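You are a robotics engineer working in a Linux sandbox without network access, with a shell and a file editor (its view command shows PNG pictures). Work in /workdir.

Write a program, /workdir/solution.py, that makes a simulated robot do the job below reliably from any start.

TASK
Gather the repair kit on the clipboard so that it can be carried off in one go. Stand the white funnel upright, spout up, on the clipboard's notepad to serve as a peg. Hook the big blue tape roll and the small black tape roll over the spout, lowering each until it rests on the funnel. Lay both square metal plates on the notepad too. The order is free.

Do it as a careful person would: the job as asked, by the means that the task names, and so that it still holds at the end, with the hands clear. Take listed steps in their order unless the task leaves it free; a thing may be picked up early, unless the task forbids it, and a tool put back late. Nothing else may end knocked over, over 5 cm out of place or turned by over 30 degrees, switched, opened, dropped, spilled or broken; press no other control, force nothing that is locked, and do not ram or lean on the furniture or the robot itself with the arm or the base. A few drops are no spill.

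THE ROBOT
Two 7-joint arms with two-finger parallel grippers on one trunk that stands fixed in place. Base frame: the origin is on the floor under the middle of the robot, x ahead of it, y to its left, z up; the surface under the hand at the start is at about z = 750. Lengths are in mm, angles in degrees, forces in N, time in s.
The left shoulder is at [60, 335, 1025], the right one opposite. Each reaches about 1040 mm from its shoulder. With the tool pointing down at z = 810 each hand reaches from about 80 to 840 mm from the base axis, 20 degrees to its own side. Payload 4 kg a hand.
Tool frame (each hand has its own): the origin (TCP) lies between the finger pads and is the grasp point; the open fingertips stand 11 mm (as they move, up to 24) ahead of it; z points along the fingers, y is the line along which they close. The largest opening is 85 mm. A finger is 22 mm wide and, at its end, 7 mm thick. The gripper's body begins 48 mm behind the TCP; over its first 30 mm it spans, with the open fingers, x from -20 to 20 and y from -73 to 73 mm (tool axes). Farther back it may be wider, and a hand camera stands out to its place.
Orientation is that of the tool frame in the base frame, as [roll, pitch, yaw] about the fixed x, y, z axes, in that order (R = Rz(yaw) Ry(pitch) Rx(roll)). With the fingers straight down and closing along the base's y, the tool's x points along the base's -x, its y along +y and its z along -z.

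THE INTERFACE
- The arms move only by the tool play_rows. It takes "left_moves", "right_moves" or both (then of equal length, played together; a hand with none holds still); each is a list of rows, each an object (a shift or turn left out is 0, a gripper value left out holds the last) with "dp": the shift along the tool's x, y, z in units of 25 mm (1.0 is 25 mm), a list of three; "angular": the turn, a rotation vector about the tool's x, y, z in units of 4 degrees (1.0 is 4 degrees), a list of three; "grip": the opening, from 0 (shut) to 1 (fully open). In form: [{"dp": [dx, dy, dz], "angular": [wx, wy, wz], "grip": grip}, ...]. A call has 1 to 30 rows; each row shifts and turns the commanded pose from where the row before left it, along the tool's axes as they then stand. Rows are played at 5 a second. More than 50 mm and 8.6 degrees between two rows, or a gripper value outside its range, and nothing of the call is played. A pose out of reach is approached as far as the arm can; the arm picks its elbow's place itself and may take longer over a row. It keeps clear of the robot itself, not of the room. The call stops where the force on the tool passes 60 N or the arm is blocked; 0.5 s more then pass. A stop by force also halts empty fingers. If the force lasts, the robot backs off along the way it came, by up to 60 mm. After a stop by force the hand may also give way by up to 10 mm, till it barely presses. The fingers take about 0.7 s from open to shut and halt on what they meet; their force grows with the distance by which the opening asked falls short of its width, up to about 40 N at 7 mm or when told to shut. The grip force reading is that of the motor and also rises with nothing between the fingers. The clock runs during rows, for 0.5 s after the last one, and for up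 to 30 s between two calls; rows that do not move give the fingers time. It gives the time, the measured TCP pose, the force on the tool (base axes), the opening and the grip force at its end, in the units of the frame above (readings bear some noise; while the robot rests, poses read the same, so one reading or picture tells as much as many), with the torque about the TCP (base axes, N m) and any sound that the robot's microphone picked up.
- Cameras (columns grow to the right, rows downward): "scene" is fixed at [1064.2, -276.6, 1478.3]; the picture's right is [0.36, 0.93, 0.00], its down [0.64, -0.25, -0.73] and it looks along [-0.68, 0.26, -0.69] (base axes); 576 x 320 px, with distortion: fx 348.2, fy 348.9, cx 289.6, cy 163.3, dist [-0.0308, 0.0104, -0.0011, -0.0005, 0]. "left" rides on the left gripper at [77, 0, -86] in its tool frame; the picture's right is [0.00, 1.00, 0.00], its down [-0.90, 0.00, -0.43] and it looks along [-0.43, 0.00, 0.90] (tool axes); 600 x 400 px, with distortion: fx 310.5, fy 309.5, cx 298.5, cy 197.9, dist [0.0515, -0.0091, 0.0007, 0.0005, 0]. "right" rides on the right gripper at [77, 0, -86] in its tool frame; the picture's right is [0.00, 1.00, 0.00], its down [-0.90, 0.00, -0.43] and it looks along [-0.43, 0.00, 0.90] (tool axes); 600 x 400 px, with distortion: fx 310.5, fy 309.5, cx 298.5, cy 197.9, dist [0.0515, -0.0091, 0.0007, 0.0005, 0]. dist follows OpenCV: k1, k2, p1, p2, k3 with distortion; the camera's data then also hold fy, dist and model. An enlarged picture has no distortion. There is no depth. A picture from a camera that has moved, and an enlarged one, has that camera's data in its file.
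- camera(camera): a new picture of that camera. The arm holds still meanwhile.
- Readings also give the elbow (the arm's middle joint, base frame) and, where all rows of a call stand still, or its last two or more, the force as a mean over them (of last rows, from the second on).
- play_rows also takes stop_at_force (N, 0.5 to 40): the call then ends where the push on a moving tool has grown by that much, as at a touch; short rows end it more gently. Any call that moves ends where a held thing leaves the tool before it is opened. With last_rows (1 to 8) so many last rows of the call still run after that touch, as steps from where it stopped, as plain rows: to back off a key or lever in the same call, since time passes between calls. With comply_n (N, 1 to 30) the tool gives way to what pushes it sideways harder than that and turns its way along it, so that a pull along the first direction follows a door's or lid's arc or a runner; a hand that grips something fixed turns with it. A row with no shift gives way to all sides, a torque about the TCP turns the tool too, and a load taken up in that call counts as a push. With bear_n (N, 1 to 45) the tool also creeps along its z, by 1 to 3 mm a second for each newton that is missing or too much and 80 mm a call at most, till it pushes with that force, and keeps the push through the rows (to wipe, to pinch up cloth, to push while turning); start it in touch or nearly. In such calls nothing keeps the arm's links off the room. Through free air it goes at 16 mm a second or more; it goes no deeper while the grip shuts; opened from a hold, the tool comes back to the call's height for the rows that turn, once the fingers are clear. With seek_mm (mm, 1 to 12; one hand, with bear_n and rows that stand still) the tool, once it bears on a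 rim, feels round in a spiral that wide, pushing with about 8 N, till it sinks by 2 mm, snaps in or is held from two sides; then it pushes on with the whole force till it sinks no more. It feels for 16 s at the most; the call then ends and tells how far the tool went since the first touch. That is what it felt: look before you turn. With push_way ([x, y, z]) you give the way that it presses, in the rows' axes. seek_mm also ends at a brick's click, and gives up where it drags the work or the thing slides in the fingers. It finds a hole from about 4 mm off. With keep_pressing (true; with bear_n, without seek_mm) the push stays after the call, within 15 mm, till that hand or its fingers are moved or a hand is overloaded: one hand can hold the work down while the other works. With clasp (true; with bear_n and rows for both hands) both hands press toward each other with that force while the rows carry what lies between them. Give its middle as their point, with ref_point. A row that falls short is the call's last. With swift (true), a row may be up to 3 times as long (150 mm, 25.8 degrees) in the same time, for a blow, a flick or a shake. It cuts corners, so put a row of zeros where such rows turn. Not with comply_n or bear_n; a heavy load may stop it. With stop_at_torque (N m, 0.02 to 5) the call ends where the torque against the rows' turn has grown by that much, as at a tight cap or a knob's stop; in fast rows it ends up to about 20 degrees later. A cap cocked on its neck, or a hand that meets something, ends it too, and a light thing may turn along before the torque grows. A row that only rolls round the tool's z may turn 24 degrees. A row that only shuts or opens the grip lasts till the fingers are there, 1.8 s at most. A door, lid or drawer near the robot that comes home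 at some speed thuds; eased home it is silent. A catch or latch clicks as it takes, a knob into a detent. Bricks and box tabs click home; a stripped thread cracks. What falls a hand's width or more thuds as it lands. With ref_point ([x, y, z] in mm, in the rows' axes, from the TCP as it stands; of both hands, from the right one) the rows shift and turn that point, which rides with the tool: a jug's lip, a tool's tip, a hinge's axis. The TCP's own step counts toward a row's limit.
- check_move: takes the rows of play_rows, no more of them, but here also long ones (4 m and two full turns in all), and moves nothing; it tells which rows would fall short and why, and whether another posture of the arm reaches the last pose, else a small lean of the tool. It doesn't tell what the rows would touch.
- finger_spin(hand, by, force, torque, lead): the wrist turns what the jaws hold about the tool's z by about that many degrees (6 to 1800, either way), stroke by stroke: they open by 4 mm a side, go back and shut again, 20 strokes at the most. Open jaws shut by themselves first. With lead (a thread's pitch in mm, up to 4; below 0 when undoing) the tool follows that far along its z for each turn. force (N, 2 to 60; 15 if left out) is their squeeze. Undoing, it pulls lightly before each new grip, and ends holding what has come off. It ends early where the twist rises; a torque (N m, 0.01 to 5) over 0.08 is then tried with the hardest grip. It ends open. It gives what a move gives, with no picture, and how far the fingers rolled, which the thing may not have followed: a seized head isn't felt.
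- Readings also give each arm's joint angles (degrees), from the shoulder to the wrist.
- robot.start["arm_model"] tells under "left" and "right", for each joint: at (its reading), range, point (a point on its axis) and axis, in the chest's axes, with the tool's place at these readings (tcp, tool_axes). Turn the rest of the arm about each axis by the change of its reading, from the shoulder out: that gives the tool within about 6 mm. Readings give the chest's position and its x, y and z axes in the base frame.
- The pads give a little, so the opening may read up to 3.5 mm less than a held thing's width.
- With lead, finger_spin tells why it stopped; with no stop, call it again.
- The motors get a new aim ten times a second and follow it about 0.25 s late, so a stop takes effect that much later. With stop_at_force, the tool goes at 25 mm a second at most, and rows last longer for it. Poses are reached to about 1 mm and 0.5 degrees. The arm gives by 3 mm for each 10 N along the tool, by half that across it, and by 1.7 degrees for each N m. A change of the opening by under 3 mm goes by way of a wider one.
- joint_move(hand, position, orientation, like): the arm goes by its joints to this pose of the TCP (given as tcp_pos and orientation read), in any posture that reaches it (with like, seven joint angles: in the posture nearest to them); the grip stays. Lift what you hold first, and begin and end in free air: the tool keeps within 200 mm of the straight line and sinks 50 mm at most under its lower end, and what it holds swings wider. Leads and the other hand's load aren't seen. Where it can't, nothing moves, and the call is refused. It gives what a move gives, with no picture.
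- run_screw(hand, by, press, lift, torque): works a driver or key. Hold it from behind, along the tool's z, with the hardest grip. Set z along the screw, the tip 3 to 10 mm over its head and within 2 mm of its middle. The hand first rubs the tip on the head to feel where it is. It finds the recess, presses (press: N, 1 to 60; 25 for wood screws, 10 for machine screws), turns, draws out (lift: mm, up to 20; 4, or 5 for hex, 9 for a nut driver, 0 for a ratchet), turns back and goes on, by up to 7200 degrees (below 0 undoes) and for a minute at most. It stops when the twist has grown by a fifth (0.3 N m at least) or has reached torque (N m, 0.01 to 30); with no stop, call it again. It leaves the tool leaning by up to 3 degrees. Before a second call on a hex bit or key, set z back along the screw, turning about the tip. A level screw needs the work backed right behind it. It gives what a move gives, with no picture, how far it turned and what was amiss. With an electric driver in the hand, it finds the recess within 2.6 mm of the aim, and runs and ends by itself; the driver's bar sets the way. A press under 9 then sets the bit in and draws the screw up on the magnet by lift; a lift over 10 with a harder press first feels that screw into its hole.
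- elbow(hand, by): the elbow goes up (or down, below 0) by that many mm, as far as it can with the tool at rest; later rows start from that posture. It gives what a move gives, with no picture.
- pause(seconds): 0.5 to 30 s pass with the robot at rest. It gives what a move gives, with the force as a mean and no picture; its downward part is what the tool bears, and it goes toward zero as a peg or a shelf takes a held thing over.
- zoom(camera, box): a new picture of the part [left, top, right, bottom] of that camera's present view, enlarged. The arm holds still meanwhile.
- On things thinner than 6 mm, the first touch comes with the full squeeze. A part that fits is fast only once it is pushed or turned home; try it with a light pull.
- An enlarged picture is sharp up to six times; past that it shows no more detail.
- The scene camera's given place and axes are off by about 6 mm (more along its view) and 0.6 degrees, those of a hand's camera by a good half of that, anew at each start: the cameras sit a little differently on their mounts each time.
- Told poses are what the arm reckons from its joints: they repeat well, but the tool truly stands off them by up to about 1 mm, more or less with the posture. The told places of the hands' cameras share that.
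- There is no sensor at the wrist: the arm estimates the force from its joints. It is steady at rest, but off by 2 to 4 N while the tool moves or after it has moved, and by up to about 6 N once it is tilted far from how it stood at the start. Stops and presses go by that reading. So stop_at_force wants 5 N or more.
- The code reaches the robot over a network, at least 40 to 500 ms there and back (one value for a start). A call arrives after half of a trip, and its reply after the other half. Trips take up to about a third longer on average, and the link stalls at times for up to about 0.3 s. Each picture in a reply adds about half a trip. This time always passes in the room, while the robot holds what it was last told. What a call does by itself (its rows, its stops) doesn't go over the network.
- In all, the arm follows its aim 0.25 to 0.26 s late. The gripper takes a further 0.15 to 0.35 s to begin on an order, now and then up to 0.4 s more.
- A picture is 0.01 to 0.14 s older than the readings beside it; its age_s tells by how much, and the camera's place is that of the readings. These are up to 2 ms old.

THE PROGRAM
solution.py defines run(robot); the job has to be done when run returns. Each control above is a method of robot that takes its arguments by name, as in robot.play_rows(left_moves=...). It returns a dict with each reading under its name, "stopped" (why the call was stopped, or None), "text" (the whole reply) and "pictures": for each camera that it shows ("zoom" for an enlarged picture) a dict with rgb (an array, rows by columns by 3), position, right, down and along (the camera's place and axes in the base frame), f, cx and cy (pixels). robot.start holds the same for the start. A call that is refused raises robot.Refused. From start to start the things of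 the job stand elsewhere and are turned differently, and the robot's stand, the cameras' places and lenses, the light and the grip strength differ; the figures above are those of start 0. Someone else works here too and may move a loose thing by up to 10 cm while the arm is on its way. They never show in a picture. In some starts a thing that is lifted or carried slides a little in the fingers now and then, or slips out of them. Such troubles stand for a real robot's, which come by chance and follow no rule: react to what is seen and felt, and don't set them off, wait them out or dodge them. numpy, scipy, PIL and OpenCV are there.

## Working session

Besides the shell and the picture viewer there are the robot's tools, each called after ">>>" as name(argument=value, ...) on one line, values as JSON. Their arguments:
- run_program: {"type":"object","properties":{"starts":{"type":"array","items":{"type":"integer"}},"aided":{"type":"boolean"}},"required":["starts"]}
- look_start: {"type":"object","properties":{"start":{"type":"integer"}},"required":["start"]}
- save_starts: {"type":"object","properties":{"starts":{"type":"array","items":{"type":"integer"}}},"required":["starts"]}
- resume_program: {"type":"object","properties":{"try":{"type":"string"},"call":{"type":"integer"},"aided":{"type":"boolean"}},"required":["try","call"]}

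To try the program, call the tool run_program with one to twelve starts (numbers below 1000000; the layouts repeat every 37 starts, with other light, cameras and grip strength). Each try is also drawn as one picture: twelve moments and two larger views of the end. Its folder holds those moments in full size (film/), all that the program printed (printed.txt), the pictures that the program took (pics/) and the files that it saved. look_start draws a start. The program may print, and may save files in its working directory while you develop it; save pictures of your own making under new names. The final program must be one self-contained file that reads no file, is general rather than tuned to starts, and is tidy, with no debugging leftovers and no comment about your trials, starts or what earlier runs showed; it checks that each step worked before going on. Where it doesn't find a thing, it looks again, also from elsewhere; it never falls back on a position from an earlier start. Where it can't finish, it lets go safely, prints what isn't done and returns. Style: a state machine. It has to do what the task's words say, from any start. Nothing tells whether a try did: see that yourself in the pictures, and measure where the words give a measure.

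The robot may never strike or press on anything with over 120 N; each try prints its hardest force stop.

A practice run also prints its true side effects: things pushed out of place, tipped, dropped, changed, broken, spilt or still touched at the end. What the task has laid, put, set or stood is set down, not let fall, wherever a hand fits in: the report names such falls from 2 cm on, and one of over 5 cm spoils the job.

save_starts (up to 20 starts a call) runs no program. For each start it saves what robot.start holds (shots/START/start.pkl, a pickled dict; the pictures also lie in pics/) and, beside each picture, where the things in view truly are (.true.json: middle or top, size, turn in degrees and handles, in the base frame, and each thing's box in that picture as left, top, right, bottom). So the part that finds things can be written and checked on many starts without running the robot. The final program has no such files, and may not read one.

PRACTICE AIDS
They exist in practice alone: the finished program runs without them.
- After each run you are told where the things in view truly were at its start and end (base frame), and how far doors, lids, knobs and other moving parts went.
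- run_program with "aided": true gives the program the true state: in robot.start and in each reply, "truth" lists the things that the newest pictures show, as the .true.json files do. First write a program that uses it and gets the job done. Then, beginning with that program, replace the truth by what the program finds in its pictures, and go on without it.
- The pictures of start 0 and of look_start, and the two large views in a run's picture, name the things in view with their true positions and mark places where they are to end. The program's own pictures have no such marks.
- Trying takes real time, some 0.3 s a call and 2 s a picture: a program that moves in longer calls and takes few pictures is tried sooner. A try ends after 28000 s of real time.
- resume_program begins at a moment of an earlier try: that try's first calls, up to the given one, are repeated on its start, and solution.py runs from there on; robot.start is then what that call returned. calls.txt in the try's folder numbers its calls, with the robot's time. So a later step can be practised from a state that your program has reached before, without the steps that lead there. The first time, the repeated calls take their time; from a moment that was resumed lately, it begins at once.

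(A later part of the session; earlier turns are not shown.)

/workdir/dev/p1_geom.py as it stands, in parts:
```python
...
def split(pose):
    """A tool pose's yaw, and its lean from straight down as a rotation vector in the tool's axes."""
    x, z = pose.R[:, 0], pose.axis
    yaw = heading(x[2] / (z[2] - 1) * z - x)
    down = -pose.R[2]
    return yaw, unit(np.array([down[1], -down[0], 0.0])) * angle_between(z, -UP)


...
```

View /tmp/sb18.png

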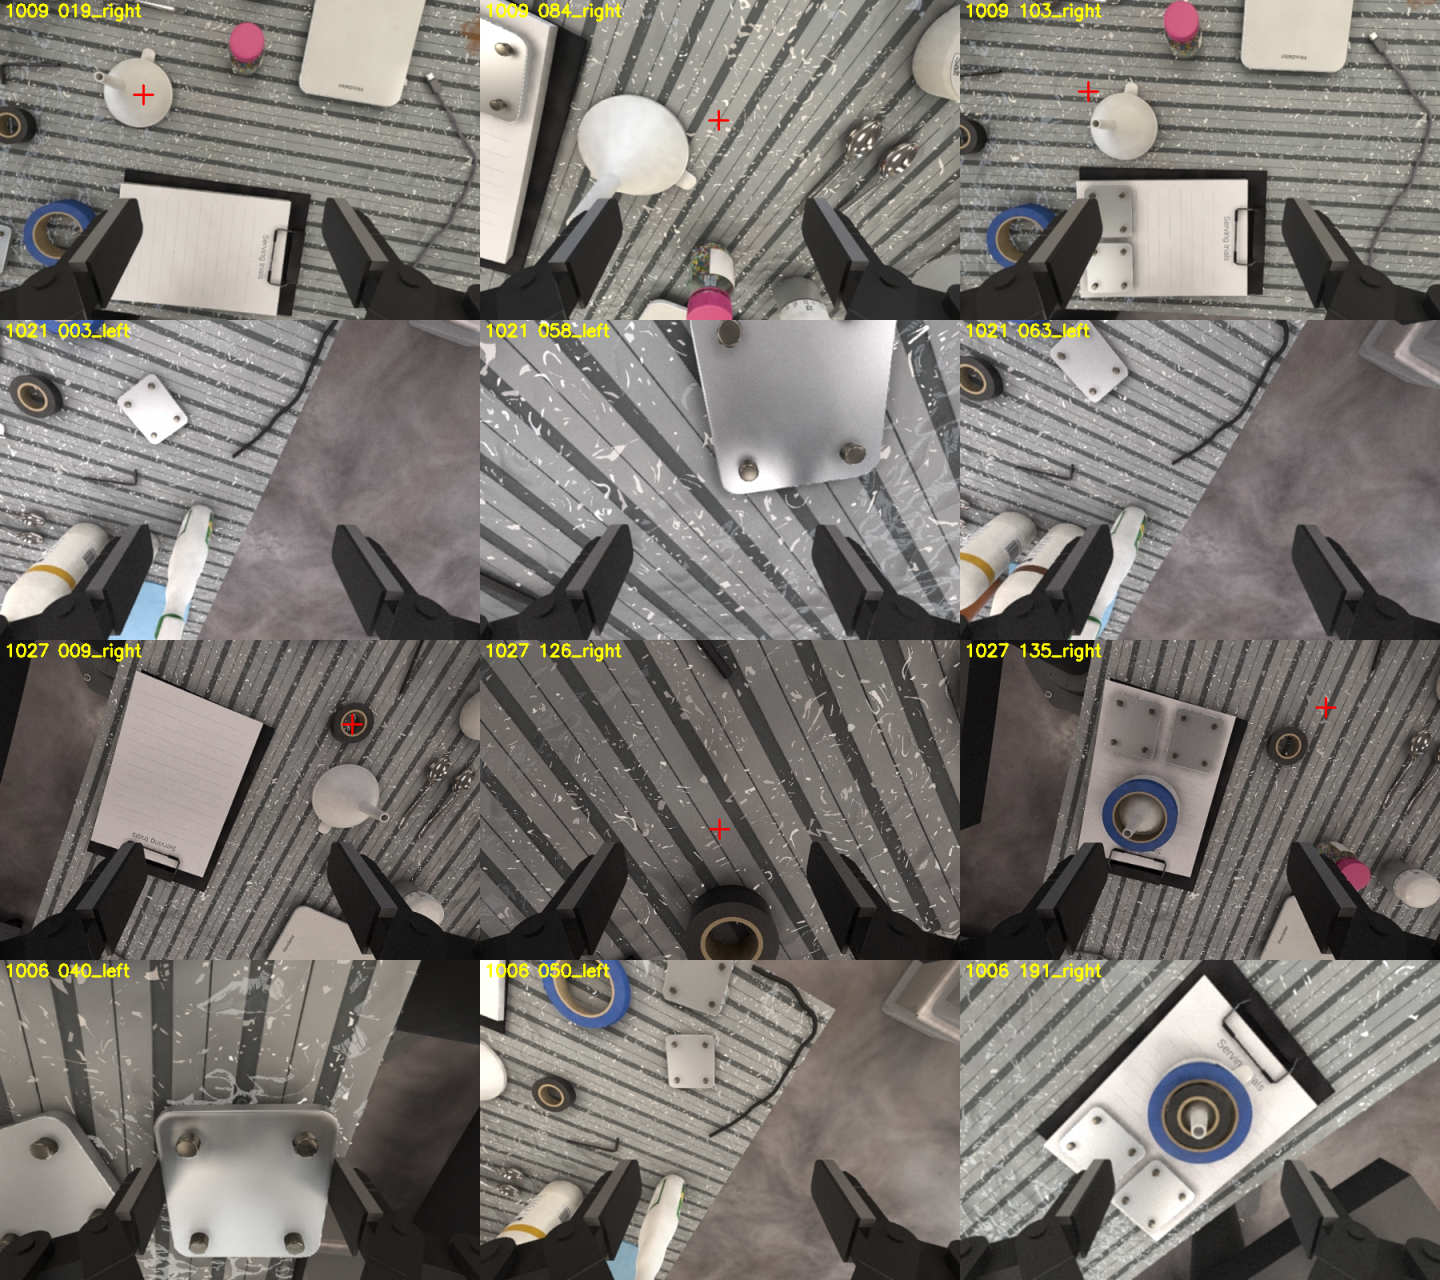

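>>> run_program(starts=[1001,1002,1004,1005,1007,1008,1010,1011,1013])

```text
start 1001: the program ran to its end; ended at 274 s after 145 calls; force stops 0; side effects: none; picture: runs/019_start1001/film.png
truly, at the start (base frame, mm): funnel middle [606.0, -212.0, 812.0], turned 80.0 degrees; notepad middle [388.0, -260.0, 760.0], turned 94.0 degrees; masking tape middle [499.0, 13.0, 762.0], turned -74.0 degrees; insulating tape middle [677.0, -24.0, 759.0], turned -136.0 degrees; adapter plate middle [363.0, 112.0, 757.0], turned -95.0 degrees; adapter plate middle [493.0, 173.0, 757.0], turned -22.0 degrees; clipboard middle [397.0, -275.0, 756.0], turned 92.0 degrees; clipboard clip middle [401.0, -394.0, 769.0], turned to -0.4 degrees (shut 0.0, open 45.0); spray bottle trigger middle [737.0, 250.0, 975.0], turned to -0.0 degrees (shut 0.0, open 20.0); lid middle [730.0, -280.0, 829.0], turned 90.0 degrees; lid middle [780.0, 150.0, 958.0], turned 90.0 degrees; spray bottle middle [700.0, 250.0, 885.0], turned -180.0 degrees; hex key middle [640.0, 70.0, 752.0], turned 100.0 degrees; lid middle [800.0, 50.0, 958.0], turned 90.0 degrees; sprinkle jar middle [730.0, -280.0, 791.0], turned 90.0 degrees; black air line middle [355.0, 301.0, 753.0]
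truly, at the end (base frame, mm): funnel middle [394.0, -291.0, 828.0], turned 73.0 degrees; notepad middle [388.0, -260.0, 760.0], turned 94.0 degrees; masking tape middle [391.0, -300.0, 812.0], turned -72.0 degrees; insulating tape middle [391.0, -300.0, 837.0], turned -136.0 degrees; adapter plate middle [334.0, -172.0, 773.0], turned -86.0 degrees; adapter plate middle [435.0, -165.0, 773.0], turned 4.0 degrees; grey data lead middle [471.0, -755.0, 752.0]; clipboard clip middle [401.0, -394.0, 769.0], turned to -0.4 degrees (shut 0.0, open 45.0); black air line middle [355.0, 301.0, 753.0]
truly, parts that move: clipboard clip turns from 0 (shut) to 45 (open) degrees: -0.4 at the start, -0.4 to -0.4 on the way, -0.4 at the end; spray bottle trigger turns from 0 (shut) to 20 (open) degrees: -0 at the start, -0 to -0 on the way, -0 at the end; dial turns from 0 (shut) to 355 (open) degrees: 0 at the start, 0 to 0 on the way, 0 at the end; kitchen scale tare button slides from 0 (shut) to 2 (open) mm: -0 at the start, -0 to -0 on the way, -0 at the end
The repair kit is gathered on the clipboard.

start 1002: the program ran to its end; ended at 309 s after 144 calls; force stops 0; side effects: none; picture: runs/019_start1002/film.png
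truly, at the start (base frame, mm): funnel middle [685.0, -195.0, 812.0], turned -10.0 degrees; notepad middle [438.0, -310.0, 760.0], turned 94.0 degrees; masking tape middle [430.0, -70.0, 762.0], turned 90.0 degrees; insulating tape middle [599.0, 104.0, 759.0], turned -110.0 degrees; adapter plate middle [392.0, 60.0, 757.0], turned 51.0 degrees; adapter plate middle [350.0, 187.0, 757.0], turned 80.0 degrees; clipboard middle [447.0, -325.0, 756.0], turned 92.0 degrees; clipboard clip middle [451.0, -444.0, 769.0], turned to -0.4 degrees (shut 0.0, open 45.0); black air line middle [396.0, 253.0, 753.0]; lid middle [780.0, -330.0, 829.0], turned 90.0 degrees; hex key middle [690.0, 20.0, 752.0], turned 100.0 degrees; spray bottle trigger middle [787.0, 200.0, 975.0], turned to -0.0 degrees (shut 0.0, open 20.0)
truly, at the end (base frame, mm): funnel middle [451.0, -346.0, 828.0], turned -18.0 degrees; notepad middle [438.0, -310.0, 760.0], turned 94.0 degrees; masking tape middle [442.0, -343.0, 812.0], turned 93.0 degrees; insulating tape middle [442.0, -342.0, 837.0], turned -109.0 degrees; adapter plate middle [381.0, -221.0, 773.0], turned 3.0 degrees; adapter plate middle [483.0, -213.0, 773.0], turned 93.0 degrees; clipboard clip middle [451.0, -444.0, 769.0], turned to -0.4 degrees (shut 0.0, open 45.0); grey data lead middle [521.0, -805.0, 752.0]
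truly, parts that move: clipboard clip turns from 0 (shut) to 45 (open) degrees: -0.4 at the start, -0.6 to -0.4 on the way, -0.4 at the end; spray bottle trigger turns from 0 (shut) to 20 (open) degrees: -0 at the start, -0 to -0 on the way, -0 at the end; dial turns from 0 (shut) to 355 (open) degrees: 0 at the start, 0 to 0 on the way, 0 at the end
The repair kit is gathered on the clipboard.

start 1004: the program ran to its end; ended at 480 s after 247 calls; force stops 0; side effects: none; picture: runs/019_start1004/film.png
truly, at the start (base frame, mm): funnel middle [715.0, -128.0, 812.0], turned 47.0 degrees; notepad middle [438.0, -260.0, 760.0], turned 94.0 degrees; masking tape middle [344.0, -14.0, 762.0], turned -178.0 degrees; insulating tape middle [578.0, 139.0, 759.0], turned 172.0 degrees; adapter plate middle [389.0, 128.0, 757.0], turned 89.0 degrees; adapter plate middle [366.0, 276.0, 757.0], turned -49.0 degrees; spray bottle trigger middle [787.0, 250.0, 975.0], turned to -0.0 degrees (shut 0.0, open 20.0); spray bottle middle [750.0, 250.0, 885.0], turned -180.0 degrees; lid middle [830.0, 150.0, 958.0], turned 90.0 degrees; hex key middle [690.0, 70.0, 752.0], turned 100.0 degrees; black air line middle [406.0, 302.0, 753.0]; lid middle [850.0, 50.0, 958.0], turned 90.0 degrees; chocolate mix bottle middle [830.0, 150.0, 856.0], turned 90.0 degrees; clipboard middle [447.0, -275.0, 756.0], turned 92.0 degrees; clipboard clip middle [451.0, -394.0, 769.0], turned to -0.4 degrees (shut 0.0, open 45.0); vanilla mix bottle middle [850.0, 50.0, 856.0], turned 90.0 degrees
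truly, at the end (base frame, mm): funnel middle [445.0, -290.0, 828.0], turned 43.0 degrees; notepad middle [438.0, -260.0, 760.0], turned 94.0 degrees; masking tape middle [439.0, -299.0, 812.0], turned -145.0 degrees; insulating tape middle [437.0, -298.0, 837.0], turned 176.0 degrees; adapter plate middle [483.0, -163.0, 773.0], turned 93.0 degrees; adapter plate middle [384.0, -173.0, 773.0], turned -87.0 degrees; grey data lead middle [521.0, -755.0, 752.0]; clipboard clip middle [451.0, -394.0, 769.0], turned to -0.4 degrees (shut 0.0, open 45.0); black air line middle [400.0, 310.0, 753.0]
truly, parts that move: spray bottle trigger turns from 0 (shut) to 20 (open) degrees: -0 at the start, -0 to -0 on the way, -0 at the end; clipboard clip turns from 0 (shut) to 45 (open) degrees: -0.4 at the start, -0.4 to -0.4 on the way, -0.4 at the end; dial turns from 0 (shut) to 355 (open) degrees: 0 at the start, 0 to 0 on the way, 0 at the end
grasp: the right arm fell short of its goal
carry: the blue tape roll has left the fingers
carry: stopped in row 11 (left hand): the held thing left the tool; the commanded pose is now the measured one
The repair kit is gathered on the clipboard.

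start 1005: the program ran to its end; ended at 282 s after 148 calls; force stops 0; side effects: none; picture: runs/019_start1005/film.png
truly, at the start (base frame, mm): funnel middle [663.0, -248.0, 812.0], turned 107.0 degrees; notepad middle [438.0, -260.0, 760.0], turned 94.0 degrees; masking tape middle [354.0, 7.0, 762.0], turned -75.0 degrees; insulating tape middle [654.0, -106.0, 759.0], turned 10.0 degrees; adapter plate middle [517.0, 105.0, 757.0], turned -151.0 degrees; adapter plate middle [479.0, 261.0, 757.0], turned -128.0 degrees; clipboard clip middle [451.0, -394.0, 769.0], turned to -0.4 degrees (shut 0.0, open 45.0); clipboard middle [447.0, -275.0, 756.0], turned 92.0 degrees; lid middle [780.0, -280.0, 829.0], turned 90.0 degrees; sprinkle jar middle [780.0, -280.0, 791.0], turned 90.0 degrees; black air line middle [407.0, 304.0, 753.0]
truly, at the end (base frame, mm): funnel middle [438.0, -288.0, 828.0], turned 100.0 degrees; notepad middle [438.0, -260.0, 760.0], turned 94.0 degrees; masking tape middle [441.0, -297.0, 811.0], turned -78.0 degrees; insulating tape middle [441.0, -299.0, 837.0], turned 9.0 degrees; adapter plate middle [380.0, -172.0, 773.0], turned -177.0 degrees; adapter plate middle [481.0, -165.0, 773.0], turned -88.0 degrees; grey data lead middle [521.0, -755.0, 752.0]; clipboard clip middle [451.0, -394.0, 769.0], turned to -0.4 degrees (shut 0.0, open 45.0); black air line middle [407.0, 304.0, 753.0]
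truly, parts that move: clipboard clip turns from 0 (shut) to 45 (open) degrees: -0.4 at the start, -0.4 to -0.4 on the way, -0.4 at the end; spray bottle trigger turns from 0 (shut) to 20 (open) degrees: -0 at the start, -0 to -0 on the way, -0 at the end; dial turns from 0 (shut) to 355 (open) degrees: 0 at the start, 0 to 0 on the way, 0 at the end; kitchen scale tare button slides from 0 (shut) to 2 (open) mm: -0 at the start, -0 to -0 on the way, -0 at the end
The repair kit is gathered on the clipboard.

start 1007: the program ran to its end; ended at 261 s after 144 calls; force stops 0; side effects: none; picture: runs/019_start1007/film.png
truly, at the start (base frame, mm): funnel middle [650.0, -337.0, 812.0], turned -84.0 degrees; notepad middle [438.0, -260.0, 760.0], turned 94.0 degrees; masking tape middle [363.0, 20.0, 762.0], turned 179.0 degrees; insulating tape middle [761.0, -14.0, 759.0], turned 95.0 degrees; adapter plate middle [383.0, 151.0, 757.0], turned 92.0 degrees; adapter plate middle [590.0, 292.0, 758.0], turned 16.0 degrees; clipboard clip middle [451.0, -394.0, 769.0], turned to -0.4 degrees (shut 0.0, open 45.0); clipboard middle [447.0, -275.0, 756.0], turned 92.0 degrees; spray bottle trigger middle [787.0, 250.0, 975.0], turned to -0.0 degrees (shut 0.0, open 20.0); black air line middle [405.0, 302.0, 753.0]; lid middle [830.0, 150.0, 958.0], turned 90.0 degrees; spray bottle middle [750.0, 250.0, 885.0], turned -180.0 degrees; lid middle [780.0, -280.0, 829.0], turned 90.0 degrees; lid middle [850.0, 50.0, 958.0], turned 90.0 degrees; hex key middle [690.0, 70.0, 752.0], turned 100.0 degrees
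truly, at the end (base frame, mm): funnel middle [443.0, -310.0, 828.0], turned -91.0 degrees; notepad middle [438.0, -260.0, 760.0], turned 94.0 degrees; masking tape middle [442.0, -300.0, 811.0], turned -179.0 degrees; insulating tape middle [443.0, -299.0, 837.0], turned 93.0 degrees; adapter plate middle [485.0, -164.0, 773.0], turned 3.0 degrees; adapter plate middle [384.0, -170.0, 773.0], turned 4.0 degrees; grey data lead middle [521.0, -755.0, 752.0]; clipboard clip middle [451.0, -394.0, 769.0], turned to -0.4 degrees (shut 0.0, open 45.0); black air line middle [405.0, 302.0, 753.0]
truly, parts that move: clipboard clip turns from 0 (shut) to 45 (open) degrees: -0.4 at the start, -0.6 to -0.4 on the way, -0.4 at the end; spray bottle trigger turns from 0 (shut) to 20 (open) degrees: -0 at the start, -0 to -0 on the way, -0 at the end; dial turns from 0 (shut) to 355 (open) degrees: 0 at the start, 0 to 0 on the way, 0 at the end; kitchen scale tare button slides from 0 (shut) to 2 (open) mm: -0 at the start, -0 to -0 on the way, -0 at the end
verify: the black tape roll is not where it was expected
The repair kit is gathered on the clipboard.

start 1008: the program ran to its end; ended at 272 s after 146 calls; force stops 0; side effects: none; picture: runs/019_start1008/film.png
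truly, at the start (base frame, mm): funnel middle [610.0, -120.0, 812.0], turned -178.0 degrees; notepad middle [388.0, -260.0, 760.0], turned 94.0 degrees; masking tape middle [343.0, 25.0, 762.0], turned -179.0 degrees; insulating tape middle [544.0, 65.0, 759.0], turned 56.0 degrees; adapter plate middle [332.0, 141.0, 757.0], turned -1.0 degrees; adapter plate middle [370.0, 209.0, 764.0], turned 162.0 degrees; spray bottle trigger middle [737.0, 250.0, 975.0], turned to -0.0 degrees (shut 0.0, open 20.0); lid middle [780.0, 150.0, 958.0], turned 90.0 degrees; spray bottle middle [700.0, 250.0, 885.0], turned -180.0 degrees; clipboard middle [397.0, -275.0, 756.0], turned 92.0 degrees; clipboard clip middle [401.0, -394.0, 769.0], turned to -0.4 degrees (shut 0.0, open 45.0); lid middle [800.0, 50.0, 958.0], turned 90.0 degrees; hex key middle [640.0, 70.0, 752.0], turned 100.0 degrees; chocolate mix bottle middle [780.0, 150.0, 856.0], turned 90.0 degrees; lid middle [730.0, -280.0, 829.0], turned 90.0 degrees; vanilla mix bottle middle [800.0, 50.0, 856.0], turned 90.0 degrees
truly, at the end (base frame, mm): funnel middle [380.0, -298.0, 828.0], turned 175.0 degrees; notepad middle [388.0, -260.0, 760.0], turned 94.0 degrees; masking tape middle [390.0, -299.0, 812.0], turned -167.0 degrees; insulating tape middle [390.0, -298.0, 837.0], turned 55.0 degrees; adapter plate middle [334.0, -171.0, 773.0], turned 4.0 degrees; adapter plate middle [434.0, -165.0, 773.0], turned -177.0 degrees; grey data lead middle [471.0, -755.0, 752.0]; clipboard clip middle [401.0, -394.0, 769.0], turned to -0.4 degrees (shut 0.0, open 45.0); black air line middle [356.0, 302.0, 753.0]
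truly, parts that move: spray bottle trigger turns from 0 (shut) to 20 (open) degrees: -0 at the start, -0 to -0 on the way, -0 at the end; clipboard clip turns from 0 (shut) to 45 (open) degrees: -0.4 at the start, -0.6 to -0.4 on the way, -0.4 at the end; dial turns from 0 (shut) to 355 (open) degrees: 0 at the start, 0 to 0 on the way, 0 at the end; kitchen scale tare button slides from 0 (shut) to 2 (open) mm: -0 at the start, -0 to -0 on the way, -0 at the end
The repair kit is gathered on the clipboard.

start 1010: the program ran to its end; ended at 282 s after 146 calls; force stops 0; side effects: none; picture: runs/019_start1010/film.png
truly, at the start (base frame, mm): funnel middle [632.0, -103.0, 812.0], turned 168.0 degrees; notepad middle [388.0, -260.0, 760.0], turned 94.0 degrees; masking tape middle [411.0, -12.0, 762.0], turned 173.0 degrees; insulating tape middle [583.0, 166.0, 759.0], turned -68.0 degrees; adapter plate middle [295.0, 150.0, 757.0], turned 98.0 degrees; adapter plate middle [429.0, 225.0, 757.0], turned 9.0 degrees; spray bottle trigger middle [737.0, 250.0, 975.0], turned to -0.0 degrees (shut 0.0, open 20.0); lid middle [780.0, 150.0, 958.0], turned 90.0 degrees; spray bottle middle [700.0, 250.0, 885.0], turned -180.0 degrees; clipboard middle [397.0, -275.0, 756.0], turned 92.0 degrees; clipboard clip middle [401.0, -394.0, 769.0], turned to -0.4 degrees (shut 0.0, open 45.0); lid middle [800.0, 50.0, 958.0], turned 90.0 degrees; lid middle [730.0, -280.0, 829.0], turned 90.0 degrees; hex key middle [640.0, 70.0, 752.0], turned 100.0 degrees; chocolate mix bottle middle [780.0, 150.0, 856.0], turned 90.0 degrees; sprinkle jar middle [730.0, -280.0, 791.0], turned 90.0 degrees
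truly, at the end (base frame, mm): funnel middle [383.0, -296.0, 828.0], turned 160.0 degrees; notepad middle [388.0, -260.0, 760.0], turned 94.0 degrees; masking tape middle [393.0, -298.0, 812.0], turned 169.0 degrees; insulating tape middle [392.0, -299.0, 837.0], turned -59.0 degrees; adapter plate middle [433.0, -163.0, 773.0], turned 94.0 degrees; adapter plate middle [335.0, -171.0, 773.0], turned 3.0 degrees; grey data lead middle [471.0, -755.0, 752.0]; clipboard clip middle [401.0, -394.0, 769.0], turned to -0.4 degrees (shut 0.0, open 45.0); black air line middle [355.0, 301.0, 753.0]
truly, parts that move: spray bottle trigger turns from 0 (shut) to 20 (open) degrees: -0 at the start, -0 to -0 on the way, -0 at the end; clipboard clip turns from 0 (shut) to 45 (open) degrees: -0.4 at the start, -0.6 to -0.4 on the way, -0.4 at the end; dial turns from 0 (shut) to 355 (open) degrees: 0 at the start, 0 to 0 on the way, 0 at the end; kitchen scale tare button slides from 0 (shut) to 2 (open) mm: -0 at the start, -0 to -0 on the way, -0 at the end
The repair kit is gathered on the clipboard.

start 1011: the program ran to its end; ended at 368 s after 171 calls; force stops 0; side effects: none; picture: runs/019_start1011/film.png
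truly, at the start (base frame, mm): funnel middle [711.0, -113.0, 812.0], turned 74.0 degrees; notepad middle [438.0, -310.0, 760.0], turned 94.0 degrees; masking tape middle [339.0, -63.0, 762.0], turned -168.0 degrees; insulating tape middle [572.0, -11.0, 759.0], turned 37.0 degrees; adapter plate middle [450.0, 83.0, 757.0], turned 0.0 degrees; adapter plate middle [589.0, 164.0, 757.0], turned 176.0 degrees; clipboard middle [447.0, -325.0, 756.0], turned 92.0 degrees; clipboard clip middle [451.0, -444.0, 769.0], turned to -0.4 degrees (shut 0.0, open 45.0); black air line middle [405.0, 252.0, 753.0]; spray bottle trigger middle [787.0, 200.0, 975.0], turned to -0.0 degrees (shut 0.0, open 20.0); spray bottle middle [750.0, 200.0, 885.0], turned -180.0 degrees; lid middle [830.0, 100.0, 958.0], turned 90.0 degrees; lid middle [780.0, -330.0, 829.0], turned 90.0 degrees; hex key middle [690.0, 20.0, 752.0], turned 100.0 degrees; lid middle [850.0, 0.0, 958.0], turned 90.0 degrees
truly, at the end (base frame, mm): funnel middle [448.0, -337.0, 828.0], turned 67.0 degrees; notepad middle [438.0, -310.0, 760.0], turned 94.0 degrees; masking tape middle [444.0, -346.0, 812.0], turned -167.0 degrees; insulating tape middle [445.0, -345.0, 837.0], turned 36.0 degrees; adapter plate middle [484.0, -216.0, 773.0], turned 2.0 degrees; adapter plate middle [384.0, -221.0, 773.0], turned -177.0 degrees; clipboard clip middle [451.0, -444.0, 769.0], turned to -0.4 degrees (shut 0.0, open 45.0); grey data lead middle [521.0, -805.0, 752.0]
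truly, parts that move: clipboard clip turns from 0 (shut) to 45 (open) degrees: -0.4 at the start, -0.6 to -0.4 on the way, -0.4 at the end; spray bottle trigger turns from 0 (shut) to 20 (open) degrees: -0 at the start, -0 to -0 on the way, -0 at the end
approach: the funnel is not where it was expected
The repair kit is gathered on the clipboard.

start 1013: the program ran to its end; ended at 402 s after 172 calls; force stops 0; side effects: none; picture: runs/019_start1013/film.png
truly, at the start (base frame, mm): funnel middle [701.0, -206.0, 812.0], turned 21.0 degrees; notepad middle [438.0, -310.0, 760.0], turned 94.0 degrees; masking tape middle [430.0, -70.0, 762.0], turned 90.0 degrees; insulating tape middle [625.0, -19.0, 759.0], turned -172.0 degrees; adapter plate middle [333.0, 47.0, 757.0], turned -3.0 degrees; adapter plate middle [651.0, 161.0, 757.0], turned -161.0 degrees; spray bottle trigger middle [787.0, 200.0, 975.0], turned to -0.0 degrees (shut 0.0, open 20.0); lid middle [830.0, 100.0, 958.0], turned 90.0 degrees; lid middle [850.0, 0.0, 958.0], turned 90.0 degrees; clipboard middle [447.0, -325.0, 756.0], turned 92.0 degrees; spray bottle middle [750.0, 200.0, 885.0], turned 180.0 degrees; clipboard clip middle [451.0, -444.0, 769.0], turned to -0.4 degrees (shut 0.0, open 45.0); hex key middle [690.0, 20.0, 752.0], turned 100.0 degrees; chocolate mix bottle middle [830.0, 100.0, 856.0], turned 90.0 degrees; vanilla mix bottle middle [850.0, 0.0, 856.0], turned 90.0 degrees; black air line middle [407.0, 256.0, 753.0]
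truly, at the end (base frame, mm): funnel middle [451.0, -339.0, 828.0], turned 18.0 degrees; notepad middle [438.0, -310.0, 760.0], turned 94.0 degrees; masking tape middle [440.0, -342.0, 813.0], turned 92.0 degrees; insulating tape middle [442.0, -341.0, 837.0], turned -171.0 degrees; adapter plate middle [484.0, -215.0, 773.0], turned 4.0 degrees; adapter plate middle [381.0, -222.0, 773.0], turned -176.0 degrees; clipboard clip middle [451.0, -444.0, 769.0], turned to -0.4 degrees (shut 0.0, open 45.0); grey data lead middle [521.0, -805.0, 752.0]
truly, parts that move: spray bottle trigger turns from 0 (shut) to 20 (open) degrees: -0 at the start, -0 to -0 on the way, -0 at the end; clipboard clip turns from 0 (shut) to 45 (open) degrees: -0.4 at the start, -0.4 to -0.4 on the way, -0.4 at the end; dial turns from 0 (shut) to 355 (open) degrees: 0 at the start, 0 to 0 on the way, 0 at the end
approach: the funnel is not where it was expected
The repair kit is gathered on the clipboard.
```

>>> run_program(starts=[1014,1016,1017,1019,1020,1022,1023,1025,1026])

```text
start 1014: the program ran to its end; ended at 268 s after 145 calls; force stops 0; side effects: none; picture: runs/020_start1014/film.png
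truly, at the start (base frame, mm): funnel middle [760.0, -95.0, 812.0], turned 104.0 degrees; notepad middle [488.0, -260.0, 760.0], turned 94.0 degrees; masking tape middle [532.0, 123.0, 762.0], turned -122.0 degrees; insulating tape middle [635.0, -10.0, 759.0], turned 13.0 degrees; adapter plate middle [380.0, 133.0, 757.0], turned 18.0 degrees; adapter plate middle [418.0, 261.0, 757.0], turned -5.0 degrees; black air line middle [455.0, 301.0, 753.0]; clipboard middle [497.0, -275.0, 756.0], turned 92.0 degrees; clipboard clip middle [501.0, -395.0, 769.0], turned to -0.4 degrees (shut 0.0, open 45.0); spray bottle middle [800.0, 250.0, 885.0], turned 180.0 degrees; hex key middle [740.0, 70.0, 752.0], turned 100.0 degrees
truly, at the end (base frame, mm): funnel middle [490.0, -286.0, 828.0], turned 98.0 degrees; notepad middle [488.0, -260.0, 760.0], turned 93.0 degrees; masking tape middle [492.0, -296.0, 812.0], turned -120.0 degrees; insulating tape middle [492.0, -297.0, 837.0], turned 12.0 degrees; adapter plate middle [531.0, -166.0, 773.0], turned -87.0 degrees; adapter plate middle [436.0, -171.0, 773.0], turned 4.0 degrees; grey data lead middle [571.0, -755.0, 752.0]; clipboard clip middle [501.0, -395.0, 769.0], turned to -0.4 degrees (shut 0.0, open 45.0); black air line middle [455.0, 301.0, 753.0]
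truly, parts that move: clipboard clip turns from 0 (shut) to 45 (open) degrees: -0.4 at the start, -0.4 to -0.4 on the way, -0.4 at the end; dial turns from 0 (shut) to 355 (open) degrees: 0 at the start, 0 to 0 on the way, 0 at the end
The repair kit is gathered on the clipboard.

start 1016: the program ran to its end; ended at 352 s after 170 calls; force stops 0; side effects: none; picture: runs/020_start1016/film.png
truly, at the start (base frame, mm): funnel middle [641.0, -41.0, 812.0], turned -84.0 degrees; notepad middle [388.0, -210.0, 760.0], turned 94.0 degrees; masking tape middle [333.0, 59.0, 762.0], turned 10.0 degrees; insulating tape middle [520.0, 50.0, 759.0], turned 90.0 degrees; adapter plate middle [316.0, 199.0, 757.0], turned 85.0 degrees; adapter plate middle [504.0, 189.0, 757.0], turned 156.0 degrees; spray bottle trigger middle [737.0, 300.0, 975.0], turned to -0.0 degrees (shut 0.0, open 20.0); lid middle [780.0, 200.0, 958.0], turned 90.0 degrees; clipboard clip middle [401.0, -344.0, 769.0], turned to -0.4 degrees (shut 0.0, open 45.0); clipboard middle [397.0, -225.0, 756.0], turned 92.0 degrees; spray bottle middle [700.0, 300.0, 885.0], turned -180.0 degrees; lid middle [800.0, 100.0, 958.0], turned 90.0 degrees; lid middle [730.0, -230.0, 829.0], turned 90.0 degrees; hex key middle [640.0, 120.0, 752.0], turned 100.0 degrees; chocolate mix bottle middle [780.0, 200.0, 856.0], turned 90.0 degrees; sprinkle jar middle [730.0, -230.0, 791.0], turned 90.0 degrees
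truly, at the end (base frame, mm): funnel middle [389.0, -258.0, 828.0], turned -89.0 degrees; notepad middle [388.0, -210.0, 760.0], turned 94.0 degrees; masking tape middle [392.0, -248.0, 811.0], turned 3.0 degrees; insulating tape middle [389.0, -248.0, 837.0], turned 93.0 degrees; adapter plate middle [432.0, -115.0, 773.0], turned 94.0 degrees; adapter plate middle [337.0, -122.0, 773.0], turned -176.0 degrees; grey data lead middle [471.0, -705.0, 752.0]; black air line middle [355.0, 351.0, 753.0]; spray bottle trigger middle [737.0, 300.0, 975.0], turned to -0.0 degrees (shut 0.0, open 20.0); clipboard clip middle [401.0, -344.0, 769.0], turned to -0.4 degrees (shut 0.0, open 45.0)
truly, parts that move: spray bottle trigger turns from 0 (shut) to 20 (open) degrees: -0 at the start, -0 to -0 on the way, -0 at the end; clipboard clip turns from 0 (shut) to 45 (open) degrees: -0.4 at the start, -0.6 to -0.4 on the way, -0.4 at the end; dial turns from 0 (shut) to 355 (open) degrees: 0 at the start, 0 to 0 on the way, 0 at the end; kitchen scale tare button slides from 0 (shut) to 2 (open) mm: -0 at the start, -0 to -0 on the way, -0 at the end
approach: the black tape roll is not where it was expected
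The repair kit is gathered on the clipboard.

start 1017: the program ran to its end; ended at 281 s after 146 calls; force stops 0; side effects: none; picture: runs/020_start1017/film.png
truly, at the start (base frame, mm): funnel middle [690.0, -99.0, 812.0], turned -102.0 degrees; notepad middle [438.0, -210.0, 760.0], turned 94.0 degrees; masking tape middle [410.0, 31.0, 762.0], turned -97.0 degrees; insulating tape middle [639.0, 222.0, 759.0], turned 26.0 degrees; adapter plate middle [362.0, 164.0, 757.0], turned 171.0 degrees; adapter plate middle [517.0, 208.0, 757.0], turned 174.0 degrees; clipboard middle [447.0, -225.0, 756.0], turned 92.0 degrees; clipboard clip middle [451.0, -344.0, 769.0], turned to -0.4 degrees (shut 0.0, open 45.0); lid middle [780.0, -230.0, 829.0], turned 90.0 degrees; sprinkle jar middle [780.0, -230.0, 791.0], turned 90.0 degrees; black air line middle [405.0, 352.0, 753.0]; spray bottle trigger middle [787.0, 300.0, 975.0], turned to -0.0 degrees (shut 0.0, open 20.0); lid middle [830.0, 200.0, 958.0], turned 90.0 degrees; spray bottle middle [750.0, 300.0, 885.0], turned -180.0 degrees; hex key middle [690.0, 120.0, 752.0], turned 100.0 degrees
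truly, at the end (base frame, mm): funnel middle [440.0, -256.0, 828.0], turned -107.0 degrees; notepad middle [438.0, -210.0, 760.0], turned 94.0 degrees; masking tape middle [442.0, -246.0, 812.0], turned -100.0 degrees; insulating tape middle [443.0, -246.0, 837.0], turned 27.0 degrees; adapter plate middle [386.0, -121.0, 773.0], turned -177.0 degrees; adapter plate middle [485.0, -115.0, 773.0], turned -176.0 degrees; grey data lead middle [521.0, -705.0, 752.0]; black air line middle [405.0, 352.0, 753.0]
truly, parts that move: clipboard clip turns from 0 (shut) to 45 (open) degrees: -0.4 at the start, -0.6 to -0.4 on the way, -0.4 at the end; spray bottle trigger turns from 0 (shut) to 20 (open) degrees: -0 at the start, -0 to -0 on the way, -0 at the end; dial turns from 0 (shut) to 355 (open) degrees: 0 at the start, 0 to 0 on the way, 0 at the end
The repair kit is gathered on the clipboard.

start 1019: the program ran to its end; ended at 293 s after 149 calls; force stops 0; side effects: none; picture: runs/020_start1019/film.png
truly, at the start (base frame, mm): funnel middle [663.0, -276.0, 812.0], turned 93.0 degrees; notepad middle [438.0, -310.0, 760.0], turned 94.0 degrees; masking tape middle [386.0, -26.0, 762.0], turned -3.0 degrees; insulating tape middle [601.0, -96.0, 759.0], turned -136.0 degrees; adapter plate middle [345.0, 100.0, 757.0], turned 98.0 degrees; adapter plate middle [414.0, 203.0, 757.0], turned 152.0 degrees; clipboard middle [447.0, -325.0, 756.0], turned 92.0 degrees; clipboard clip middle [451.0, -444.0, 769.0], turned to -0.4 degrees (shut 0.0, open 45.0); black air line middle [409.0, 267.0, 753.0]; spray bottle middle [750.0, 200.0, 885.0], turned -180.0 degrees; lid middle [830.0, 100.0, 958.0], turned 90.0 degrees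; hex key middle [690.0, 20.0, 752.0], turned 100.0 degrees; lid middle [850.0, 0.0, 958.0], turned 90.0 degrees; lid middle [780.0, -330.0, 829.0], turned 90.0 degrees
truly, at the end (base frame, mm): funnel middle [444.0, -341.0, 828.0], turned 87.0 degrees; notepad middle [438.0, -310.0, 760.0], turned 94.0 degrees; masking tape middle [443.0, -351.0, 811.0], turned -2.0 degrees; insulating tape middle [443.0, -351.0, 837.0], turned -136.0 degrees; adapter plate middle [393.0, -248.0, 773.0], turned 94.0 degrees; adapter plate middle [481.0, -215.0, 773.0], turned 94.0 degrees; clipboard clip middle [451.0, -444.0, 769.0], turned to -0.4 degrees (shut 0.0, open 45.0); grey data lead middle [521.0, -805.0, 752.0]
truly, parts that move: clipboard clip turns from 0 (shut) to 45 (open) degrees: -0.4 at the start, -0.4 to -0.4 on the way, -0.4 at the end; spray bottle trigger turns from 0 (shut) to 20 (open) degrees: -0 at the start, -0 to -0 on the way, -0 at the end; dial turns from 0 (shut) to 355 (open) degrees: 0 at the start, 0 to 0 on the way, 0 at the end; kitchen scale tare button slides from 0 (shut) to 2 (open) mm: -0 at the start, -0 to -0 on the way, -0 at the end
The repair kit is gathered on the clipboard.

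start 1020: the program ran to its end; ended at 420 s after 174 calls; force stops 0; side effects: none; picture: runs/020_start1020/film.png
truly, at the start (base frame, mm): funnel middle [615.0, -220.0, 812.0], turned 90.0 degrees; notepad middle [388.0, -310.0, 760.0], turned 94.0 degrees; masking tape middle [507.0, 14.0, 762.0], turned -16.0 degrees; insulating tape middle [665.0, -90.0, 759.0], turned -144.0 degrees; adapter plate middle [332.0, 56.0, 757.0], turned 100.0 degrees; adapter plate middle [338.0, 194.0, 757.0], turned 12.0 degrees; spray bottle trigger middle [737.0, 200.0, 975.0], turned to -0.0 degrees (shut 0.0, open 20.0); clipboard clip middle [401.0, -444.0, 769.0], turned to -0.4 degrees (shut 0.0, open 45.0); clipboard middle [397.0, -325.0, 756.0], turned 92.0 degrees; lid middle [780.0, 100.0, 958.0], turned 90.0 degrees; spray bottle middle [700.0, 200.0, 885.0], turned -180.0 degrees; black air line middle [355.0, 251.0, 753.0]; hex key middle [640.0, 20.0, 752.0], turned 100.0 degrees; lid middle [800.0, 0.0, 958.0], turned 90.0 degrees; chocolate mix bottle middle [780.0, 100.0, 856.0], turned 90.0 degrees; lid middle [730.0, -330.0, 829.0], turned 90.0 degrees
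truly, at the end (base frame, mm): funnel middle [392.0, -340.0, 828.0], turned 82.0 degrees; notepad middle [388.0, -310.0, 760.0], turned 94.0 degrees; masking tape middle [390.0, -349.0, 812.0], turned -13.0 degrees; insulating tape middle [391.0, -349.0, 837.0], turned -145.0 degrees; adapter plate middle [335.0, -220.0, 773.0], turned -176.0 degrees; adapter plate middle [434.0, -214.0, 773.0], turned 4.0 degrees; clipboard clip middle [401.0, -444.0, 769.0], turned to -0.4 degrees (shut 0.0, open 45.0); grey data lead middle [471.0, -805.0, 752.0]
truly, parts that move: spray bottle trigger turns from 0 (shut) to 20 (open) degrees: -0 at the start, -0 to -0 on the way, -0 at the end; clipboard clip turns from 0 (shut) to 45 (open) degrees: -0.4 at the start, -0.6 to -0.4 on the way, -0.4 at the end; dial turns from 0 (shut) to 355 (open) degrees: 0 at the start, 0 to 0 on the way, 0 at the end
approach: the blue tape roll is not where it was expected
The repair kit is gathered on the clipboard.

start 1022: the program ran to its end; ended at 271 s after 144 calls; force stops 0; side effects: none; picture: runs/020_start1022/film.png
truly, at the start (base frame, mm): funnel middle [674.0, -97.0, 812.0], turned -111.0 degrees; notepad middle [438.0, -210.0, 760.0], turned 94.0 degrees; masking tape middle [447.0, 46.0, 762.0], turned -122.0 degrees; insulating tape middle [583.0, 66.0, 759.0], turned 52.0 degrees; adapter plate middle [345.0, 200.0, 757.0], turned 98.0 degrees; adapter plate middle [506.0, 235.0, 757.0], turned -15.0 degrees; spray bottle trigger middle [787.0, 300.0, 975.0], turned to -0.0 degrees (shut 0.0, open 20.0); spray bottle middle [750.0, 300.0, 885.0], turned 180.0 degrees; black air line middle [405.0, 351.0, 753.0]; lid middle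 [830.0, 200.0, 958.0], turned 90.0 degrees; hex key middle [690.0, 120.0, 752.0], turned 100.0 degrees; lid middle [850.0, 100.0, 958.0], turned 90.0 degrees; chocolate mix bottle middle [830.0, 200.0, 856.0], turned 90.0 degrees; clipboard middle [447.0, -225.0, 756.0], turned 92.0 degrees; clipboard clip middle [451.0, -345.0, 769.0], turned to -0.4 degrees (shut 0.0, open 45.0); vanilla mix bottle middle [850.0, 100.0, 856.0], turned 90.0 degrees
truly, at the end (base frame, mm): funnel middle [434.0, -254.0, 828.0], turned -117.0 degrees; notepad middle [438.0, -210.0, 760.0], turned 93.0 degrees; masking tape middle [438.0, -245.0, 812.0], turned -125.0 degrees; insulating tape middle [438.0, -246.0, 837.0], turned 53.0 degrees; adapter plate middle [385.0, -123.0, 773.0], turned 94.0 degrees; adapter plate middle [483.0, -115.0, 773.0], turned 3.0 degrees; grey data lead middle [521.0, -705.0, 752.0]; black air line middle [405.0, 351.0, 753.0]; clipboard clip middle [451.0, -345.0, 769.0], turned to -0.4 degrees (shut 0.0, open 45.0)
truly, parts that move: spray bottle trigger turns from 0 (shut) to 20 (open) degrees: -0 at the start, -0 to -0 on the way, -0 at the end; clipboard clip turns from 0 (shut) to 45 (open) degrees: -0.4 at the start, -0.6 to -0.4 on the way, -0.4 at the end; dial turns from 0 (shut) to 355 (open) degrees: 0 at the start, 0 to 0 on the way, 0 at the end
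The repair kit is gathered on the clipboard.

start 1023: the program ran to its end; ended at 328 s after 169 calls; force stops 0; side effects: none; picture: runs/020_start1023/film.png
truly, at the start (base frame, mm): funnel middle [719.0, -75.0, 812.0], turned 69.0 degrees; notepad middle [438.0, -210.0, 760.0], turned 94.0 degrees; masking tape middle [521.0, 187.0, 762.0], turned -5.0 degrees; insulating tape middle [624.0, 65.0, 759.0], turned 98.0 degrees; adapter plate middle [381.0, 151.0, 757.0], turned 12.0 degrees; adapter plate middle [382.0, 279.0, 757.0], turned 51.0 degrees; clipboard middle [447.0, -225.0, 756.0], turned 92.0 degrees; clipboard clip middle [451.0, -344.0, 769.0], turned to -0.4 degrees (shut 0.0, open 45.0); lid middle [780.0, -230.0, 829.0], turned 90.0 degrees; black air line middle [407.0, 357.0, 753.0]; sprinkle jar middle [780.0, -230.0, 791.0], turned 90.0 degrees; spray bottle trigger middle [787.0, 300.0, 975.0], turned to -0.0 degrees (shut 0.0, open 20.0); hex key middle [690.0, 120.0, 752.0], turned 100.0 degrees; lid middle [830.0, 200.0, 958.0], turned 90.0 degrees; spray bottle middle [750.0, 300.0, 885.0], turned -180.0 degrees; lid middle [850.0, 100.0, 958.0], turned 90.0 degrees
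truly, at the end (base frame, mm): funnel middle [445.0, -238.0, 828.0], turned 62.0 degrees; notepad middle [438.0, -210.0, 760.0], turned 94.0 degrees; masking tape middle [440.0, -247.0, 812.0], turned -3.0 degrees; insulating tape middle [441.0, -247.0, 837.0], turned 97.0 degrees; adapter plate middle [485.0, -115.0, 773.0], turned 3.0 degrees; adapter plate middle [385.0, -121.0, 773.0], turned 94.0 degrees; grey data lead middle [521.0, -705.0, 752.0]; black air line middle [407.0, 357.0, 753.0]; clipboard clip middle [451.0, -344.0, 769.0], turned to -0.4 degrees (shut 0.0, open 45.0)
truly, parts that move: clipboard clip turns from 0 (shut) to 45 (open) degrees: -0.4 at the start, -0.6 to -0.4 on the way, -0.4 at the end; spray bottle trigger turns from 0 (shut) to 20 (open) degrees: -0 at the start, -0 to -0 on the way, -0 at the end; dial turns from 0 (shut) to 355 (open) degrees: 0 at the start, 0 to 0 on the way, 0 at the end
approach: the plate is not where it was expected
The repair kit is gathered on the clipboard.

start 1025: the program ran to its end; ended at 369 s after 173 calls; force stops 0; side effects: none; picture: runs/020_start1025/film.png
truly, at the start (base frame, mm): funnel middle [708.0, -148.0, 812.0], turned 179.0 degrees; notepad middle [438.0, -260.0, 760.0], turned 94.0 degrees; masking tape middle [476.0, -29.0, 762.0], turned -6.0 degrees; insulating tape middle [587.0, 157.0, 759.0], turned 1.0 degrees; adapter plate middle [426.0, 118.0, 757.0], turned -20.0 degrees; adapter plate middle [360.0, 285.0, 757.0], turned 7.0 degrees; clipboard middle [447.0, -275.0, 756.0], turned 92.0 degrees; black air line middle [405.0, 302.0, 753.0]; spray bottle trigger middle [787.0, 250.0, 975.0], turned to -0.0 degrees (shut 0.0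, open 20.0); clipboard clip middle [451.0, -394.0, 769.0], turned to -0.4 degrees (shut 0.0, open 45.0); spray bottle middle [750.0, 250.0, 885.0], turned -180.0 degrees; lid middle [830.0, 150.0, 958.0], turned 90.0 degrees; hex key middle [690.0, 70.0, 752.0], turned 100.0 degrees; lid middle [850.0, 50.0, 958.0], turned 90.0 degrees
truly, at the end (base frame, mm): funnel middle [431.0, -299.0, 828.0], turned 176.0 degrees; notepad middle [438.0, -260.0, 760.0], turned 94.0 degrees; masking tape middle [441.0, -299.0, 811.0], turned -4.0 degrees; insulating tape middle [441.0, -299.0, 837.0], turned 1.0 degrees; adapter plate middle [485.0, -165.0, 773.0], turned 4.0 degrees; adapter plate middle [384.0, -169.0, 773.0], turned 4.0 degrees; grey data lead middle [521.0, -755.0, 752.0]; clipboard clip middle [451.0, -394.0, 769.0], turned to -0.4 degrees (shut 0.0, open 45.0); black air line middle [405.0, 302.0, 753.0]
truly, parts that move: spray bottle trigger turns from 0 (shut) to 20 (open) degrees: -0 at the start, -0 to -0 on the way, -0 at the end; clipboard clip turns from 0 (shut) to 45 (open) degrees: -0.4 at the start, -0.6 to -0.4 on the way, -0.4 at the end; dial turns from 0 (shut) to 355 (open) degrees: 0 at the start, 0 to 0 on the way, 0 at the end
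approach: the funnel is not where it was expected
The repair kit is gathered on the clipboard.

start 1026: the program ran to its end; ended at 265 s after 144 calls; force stops 0; side effects: none; picture: runs/020_start1026/film.png
truly, at the start (base frame, mm): funnel middle [708.0, -155.0, 812.0], turned -155.0 degrees; notepad middle [438.0, -310.0, 760.0], turned 94.0 degrees; masking tape middle [409.0, -67.0, 762.0], turned -3.0 degrees; insulating tape middle [572.0, 13.0, 759.0], turned 162.0 degrees; adapter plate middle [377.0, 85.0, 757.0], turned 96.0 degrees; adapter plate middle [409.0, 214.0, 757.0], turned 81.0 degrees; spray bottle trigger middle [787.0, 200.0, 975.0], turned to -0.0 degrees (shut 0.0, open 20.0); clipboard middle [447.0, -325.0, 756.0], turned 92.0 degrees; black air line middle [405.0, 252.0, 753.0]; lid middle [830.0, 100.0, 958.0], turned 90.0 degrees; clipboard clip middle [451.0, -444.0, 769.0], turned to -0.4 degrees (shut 0.0, open 45.0); spray bottle middle [750.0, 200.0, 885.0], turned -180.0 degrees; lid middle [850.0, 0.0, 958.0], turned 90.0 degrees; hex key middle [690.0, 20.0, 752.0], turned 100.0 degrees
truly, at the end (base frame, mm): funnel middle [429.0, -346.0, 828.0], turned -162.0 degrees; notepad middle [438.0, -310.0, 760.0], turned 94.0 degrees; masking tape middle [439.0, -343.0, 812.0], turned 0.0 degrees; insulating tape middle [439.0, -343.0, 837.0], turned 162.0 degrees; adapter plate middle [485.0, -215.0, 773.0], turned 3.0 degrees; adapter plate middle [384.0, -221.0, 773.0], turned 94.0 degrees; clipboard clip middle [451.0, -444.0, 769.0], turned to -0.4 degrees (shut 0.0, open 45.0); grey data lead middle [521.0, -805.0, 752.0]
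truly, parts that move: spray bottle trigger turns from 0 (shut) to 20 (open) degrees: -0 at the start, -0 to -0 on the way, -0 at the end; clipboard clip turns from 0 (shut) to 45 (open) degrees: -0.4 at the start, -0.6 to -0.4 on the way, -0.4 at the end; dial turns from 0 (shut) to 355 (open) degrees: 0 at the start, 0 to 0 on the way, 0 at the end
The repair kit is gathered on the clipboard.
```

```bash
cd /workdir && for d in runs/019_start1004 runs/020_start1019; do echo $d; ls $d/pics/*.png | xargs -n1 basename | sed 's/.png//;s/_left/L/;s/_right/R/' | tr '\n' ' '; echo; done; cat > dev/mont.py <<'E'
import sys,glob,os,cv2,numpy as np
d=sys.argv[1]; a,b=map(int,sys.argv[2].split('-')); out=sys.argv[3]; W=int(sys.argv[4]) if len(sys.argv)>4 else 300; C=1500//W
t=[]
for f in sorted(glob.glob(d+'/pics/*.png')):
    n=os.path.basename(f)[:-4]
    if a<=int(n[:3])<=b:
        im=cv2.resize(cv2.imread(f),(W,W*2//3),interpolation=cv2.INTER_AREA); cv2.putText(im,n,(4,16),0,.55,(0,255,255),2); t.append(im)
while len(t)%C: t.append(t[0]*0)
cv2.imwrite(out,np.vstack([np.hstack(t[i:i+C]) for i in range(0,len(t),C)]))
E
python3 dev/mont.py runs/020_start1019 28-125 /tmp/m1019.png
```

```text
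runs/019_start1004
000L 000R 000_scene 003L 004R 008L 009R 013L 014R 018L 019R 023L 024R 029R 031R 046L 047R 051L 052R 056L 057R 061L 062R 066L 067R 073R 075R 082R 085R 091R 094R 096R 103R 105R 112R 114R 117R 123R 126R 134R 137L 140L 152L 153R 157L 158R 161L 162R 165L 166R 170L 171R 176L 178L 185L 193L 194R 197L 198R 201L 202R 206L 207R 210L 211R 216R 218R 224R 227R 229R 237R 240R 242R 248R 250R 252R 261R 264L 265R 269L 270R 273L 274R 277L 278R 281L 282R 
runs/020_start1019
000L 000R 000_scene 003L 004R 008L 009R 013L 014R 018L 019R 023L 024R 031L 033L 040L 043L 050L 053L 055L 063L 066L 073L 079R 081R 088R 091R 099R 104L 107L 113L 116L 118L 127L 131R 133R 140R 142R 144R 153R 157L 158R 161L 162R 165L 166R 170L 171R 174L 175R 
```

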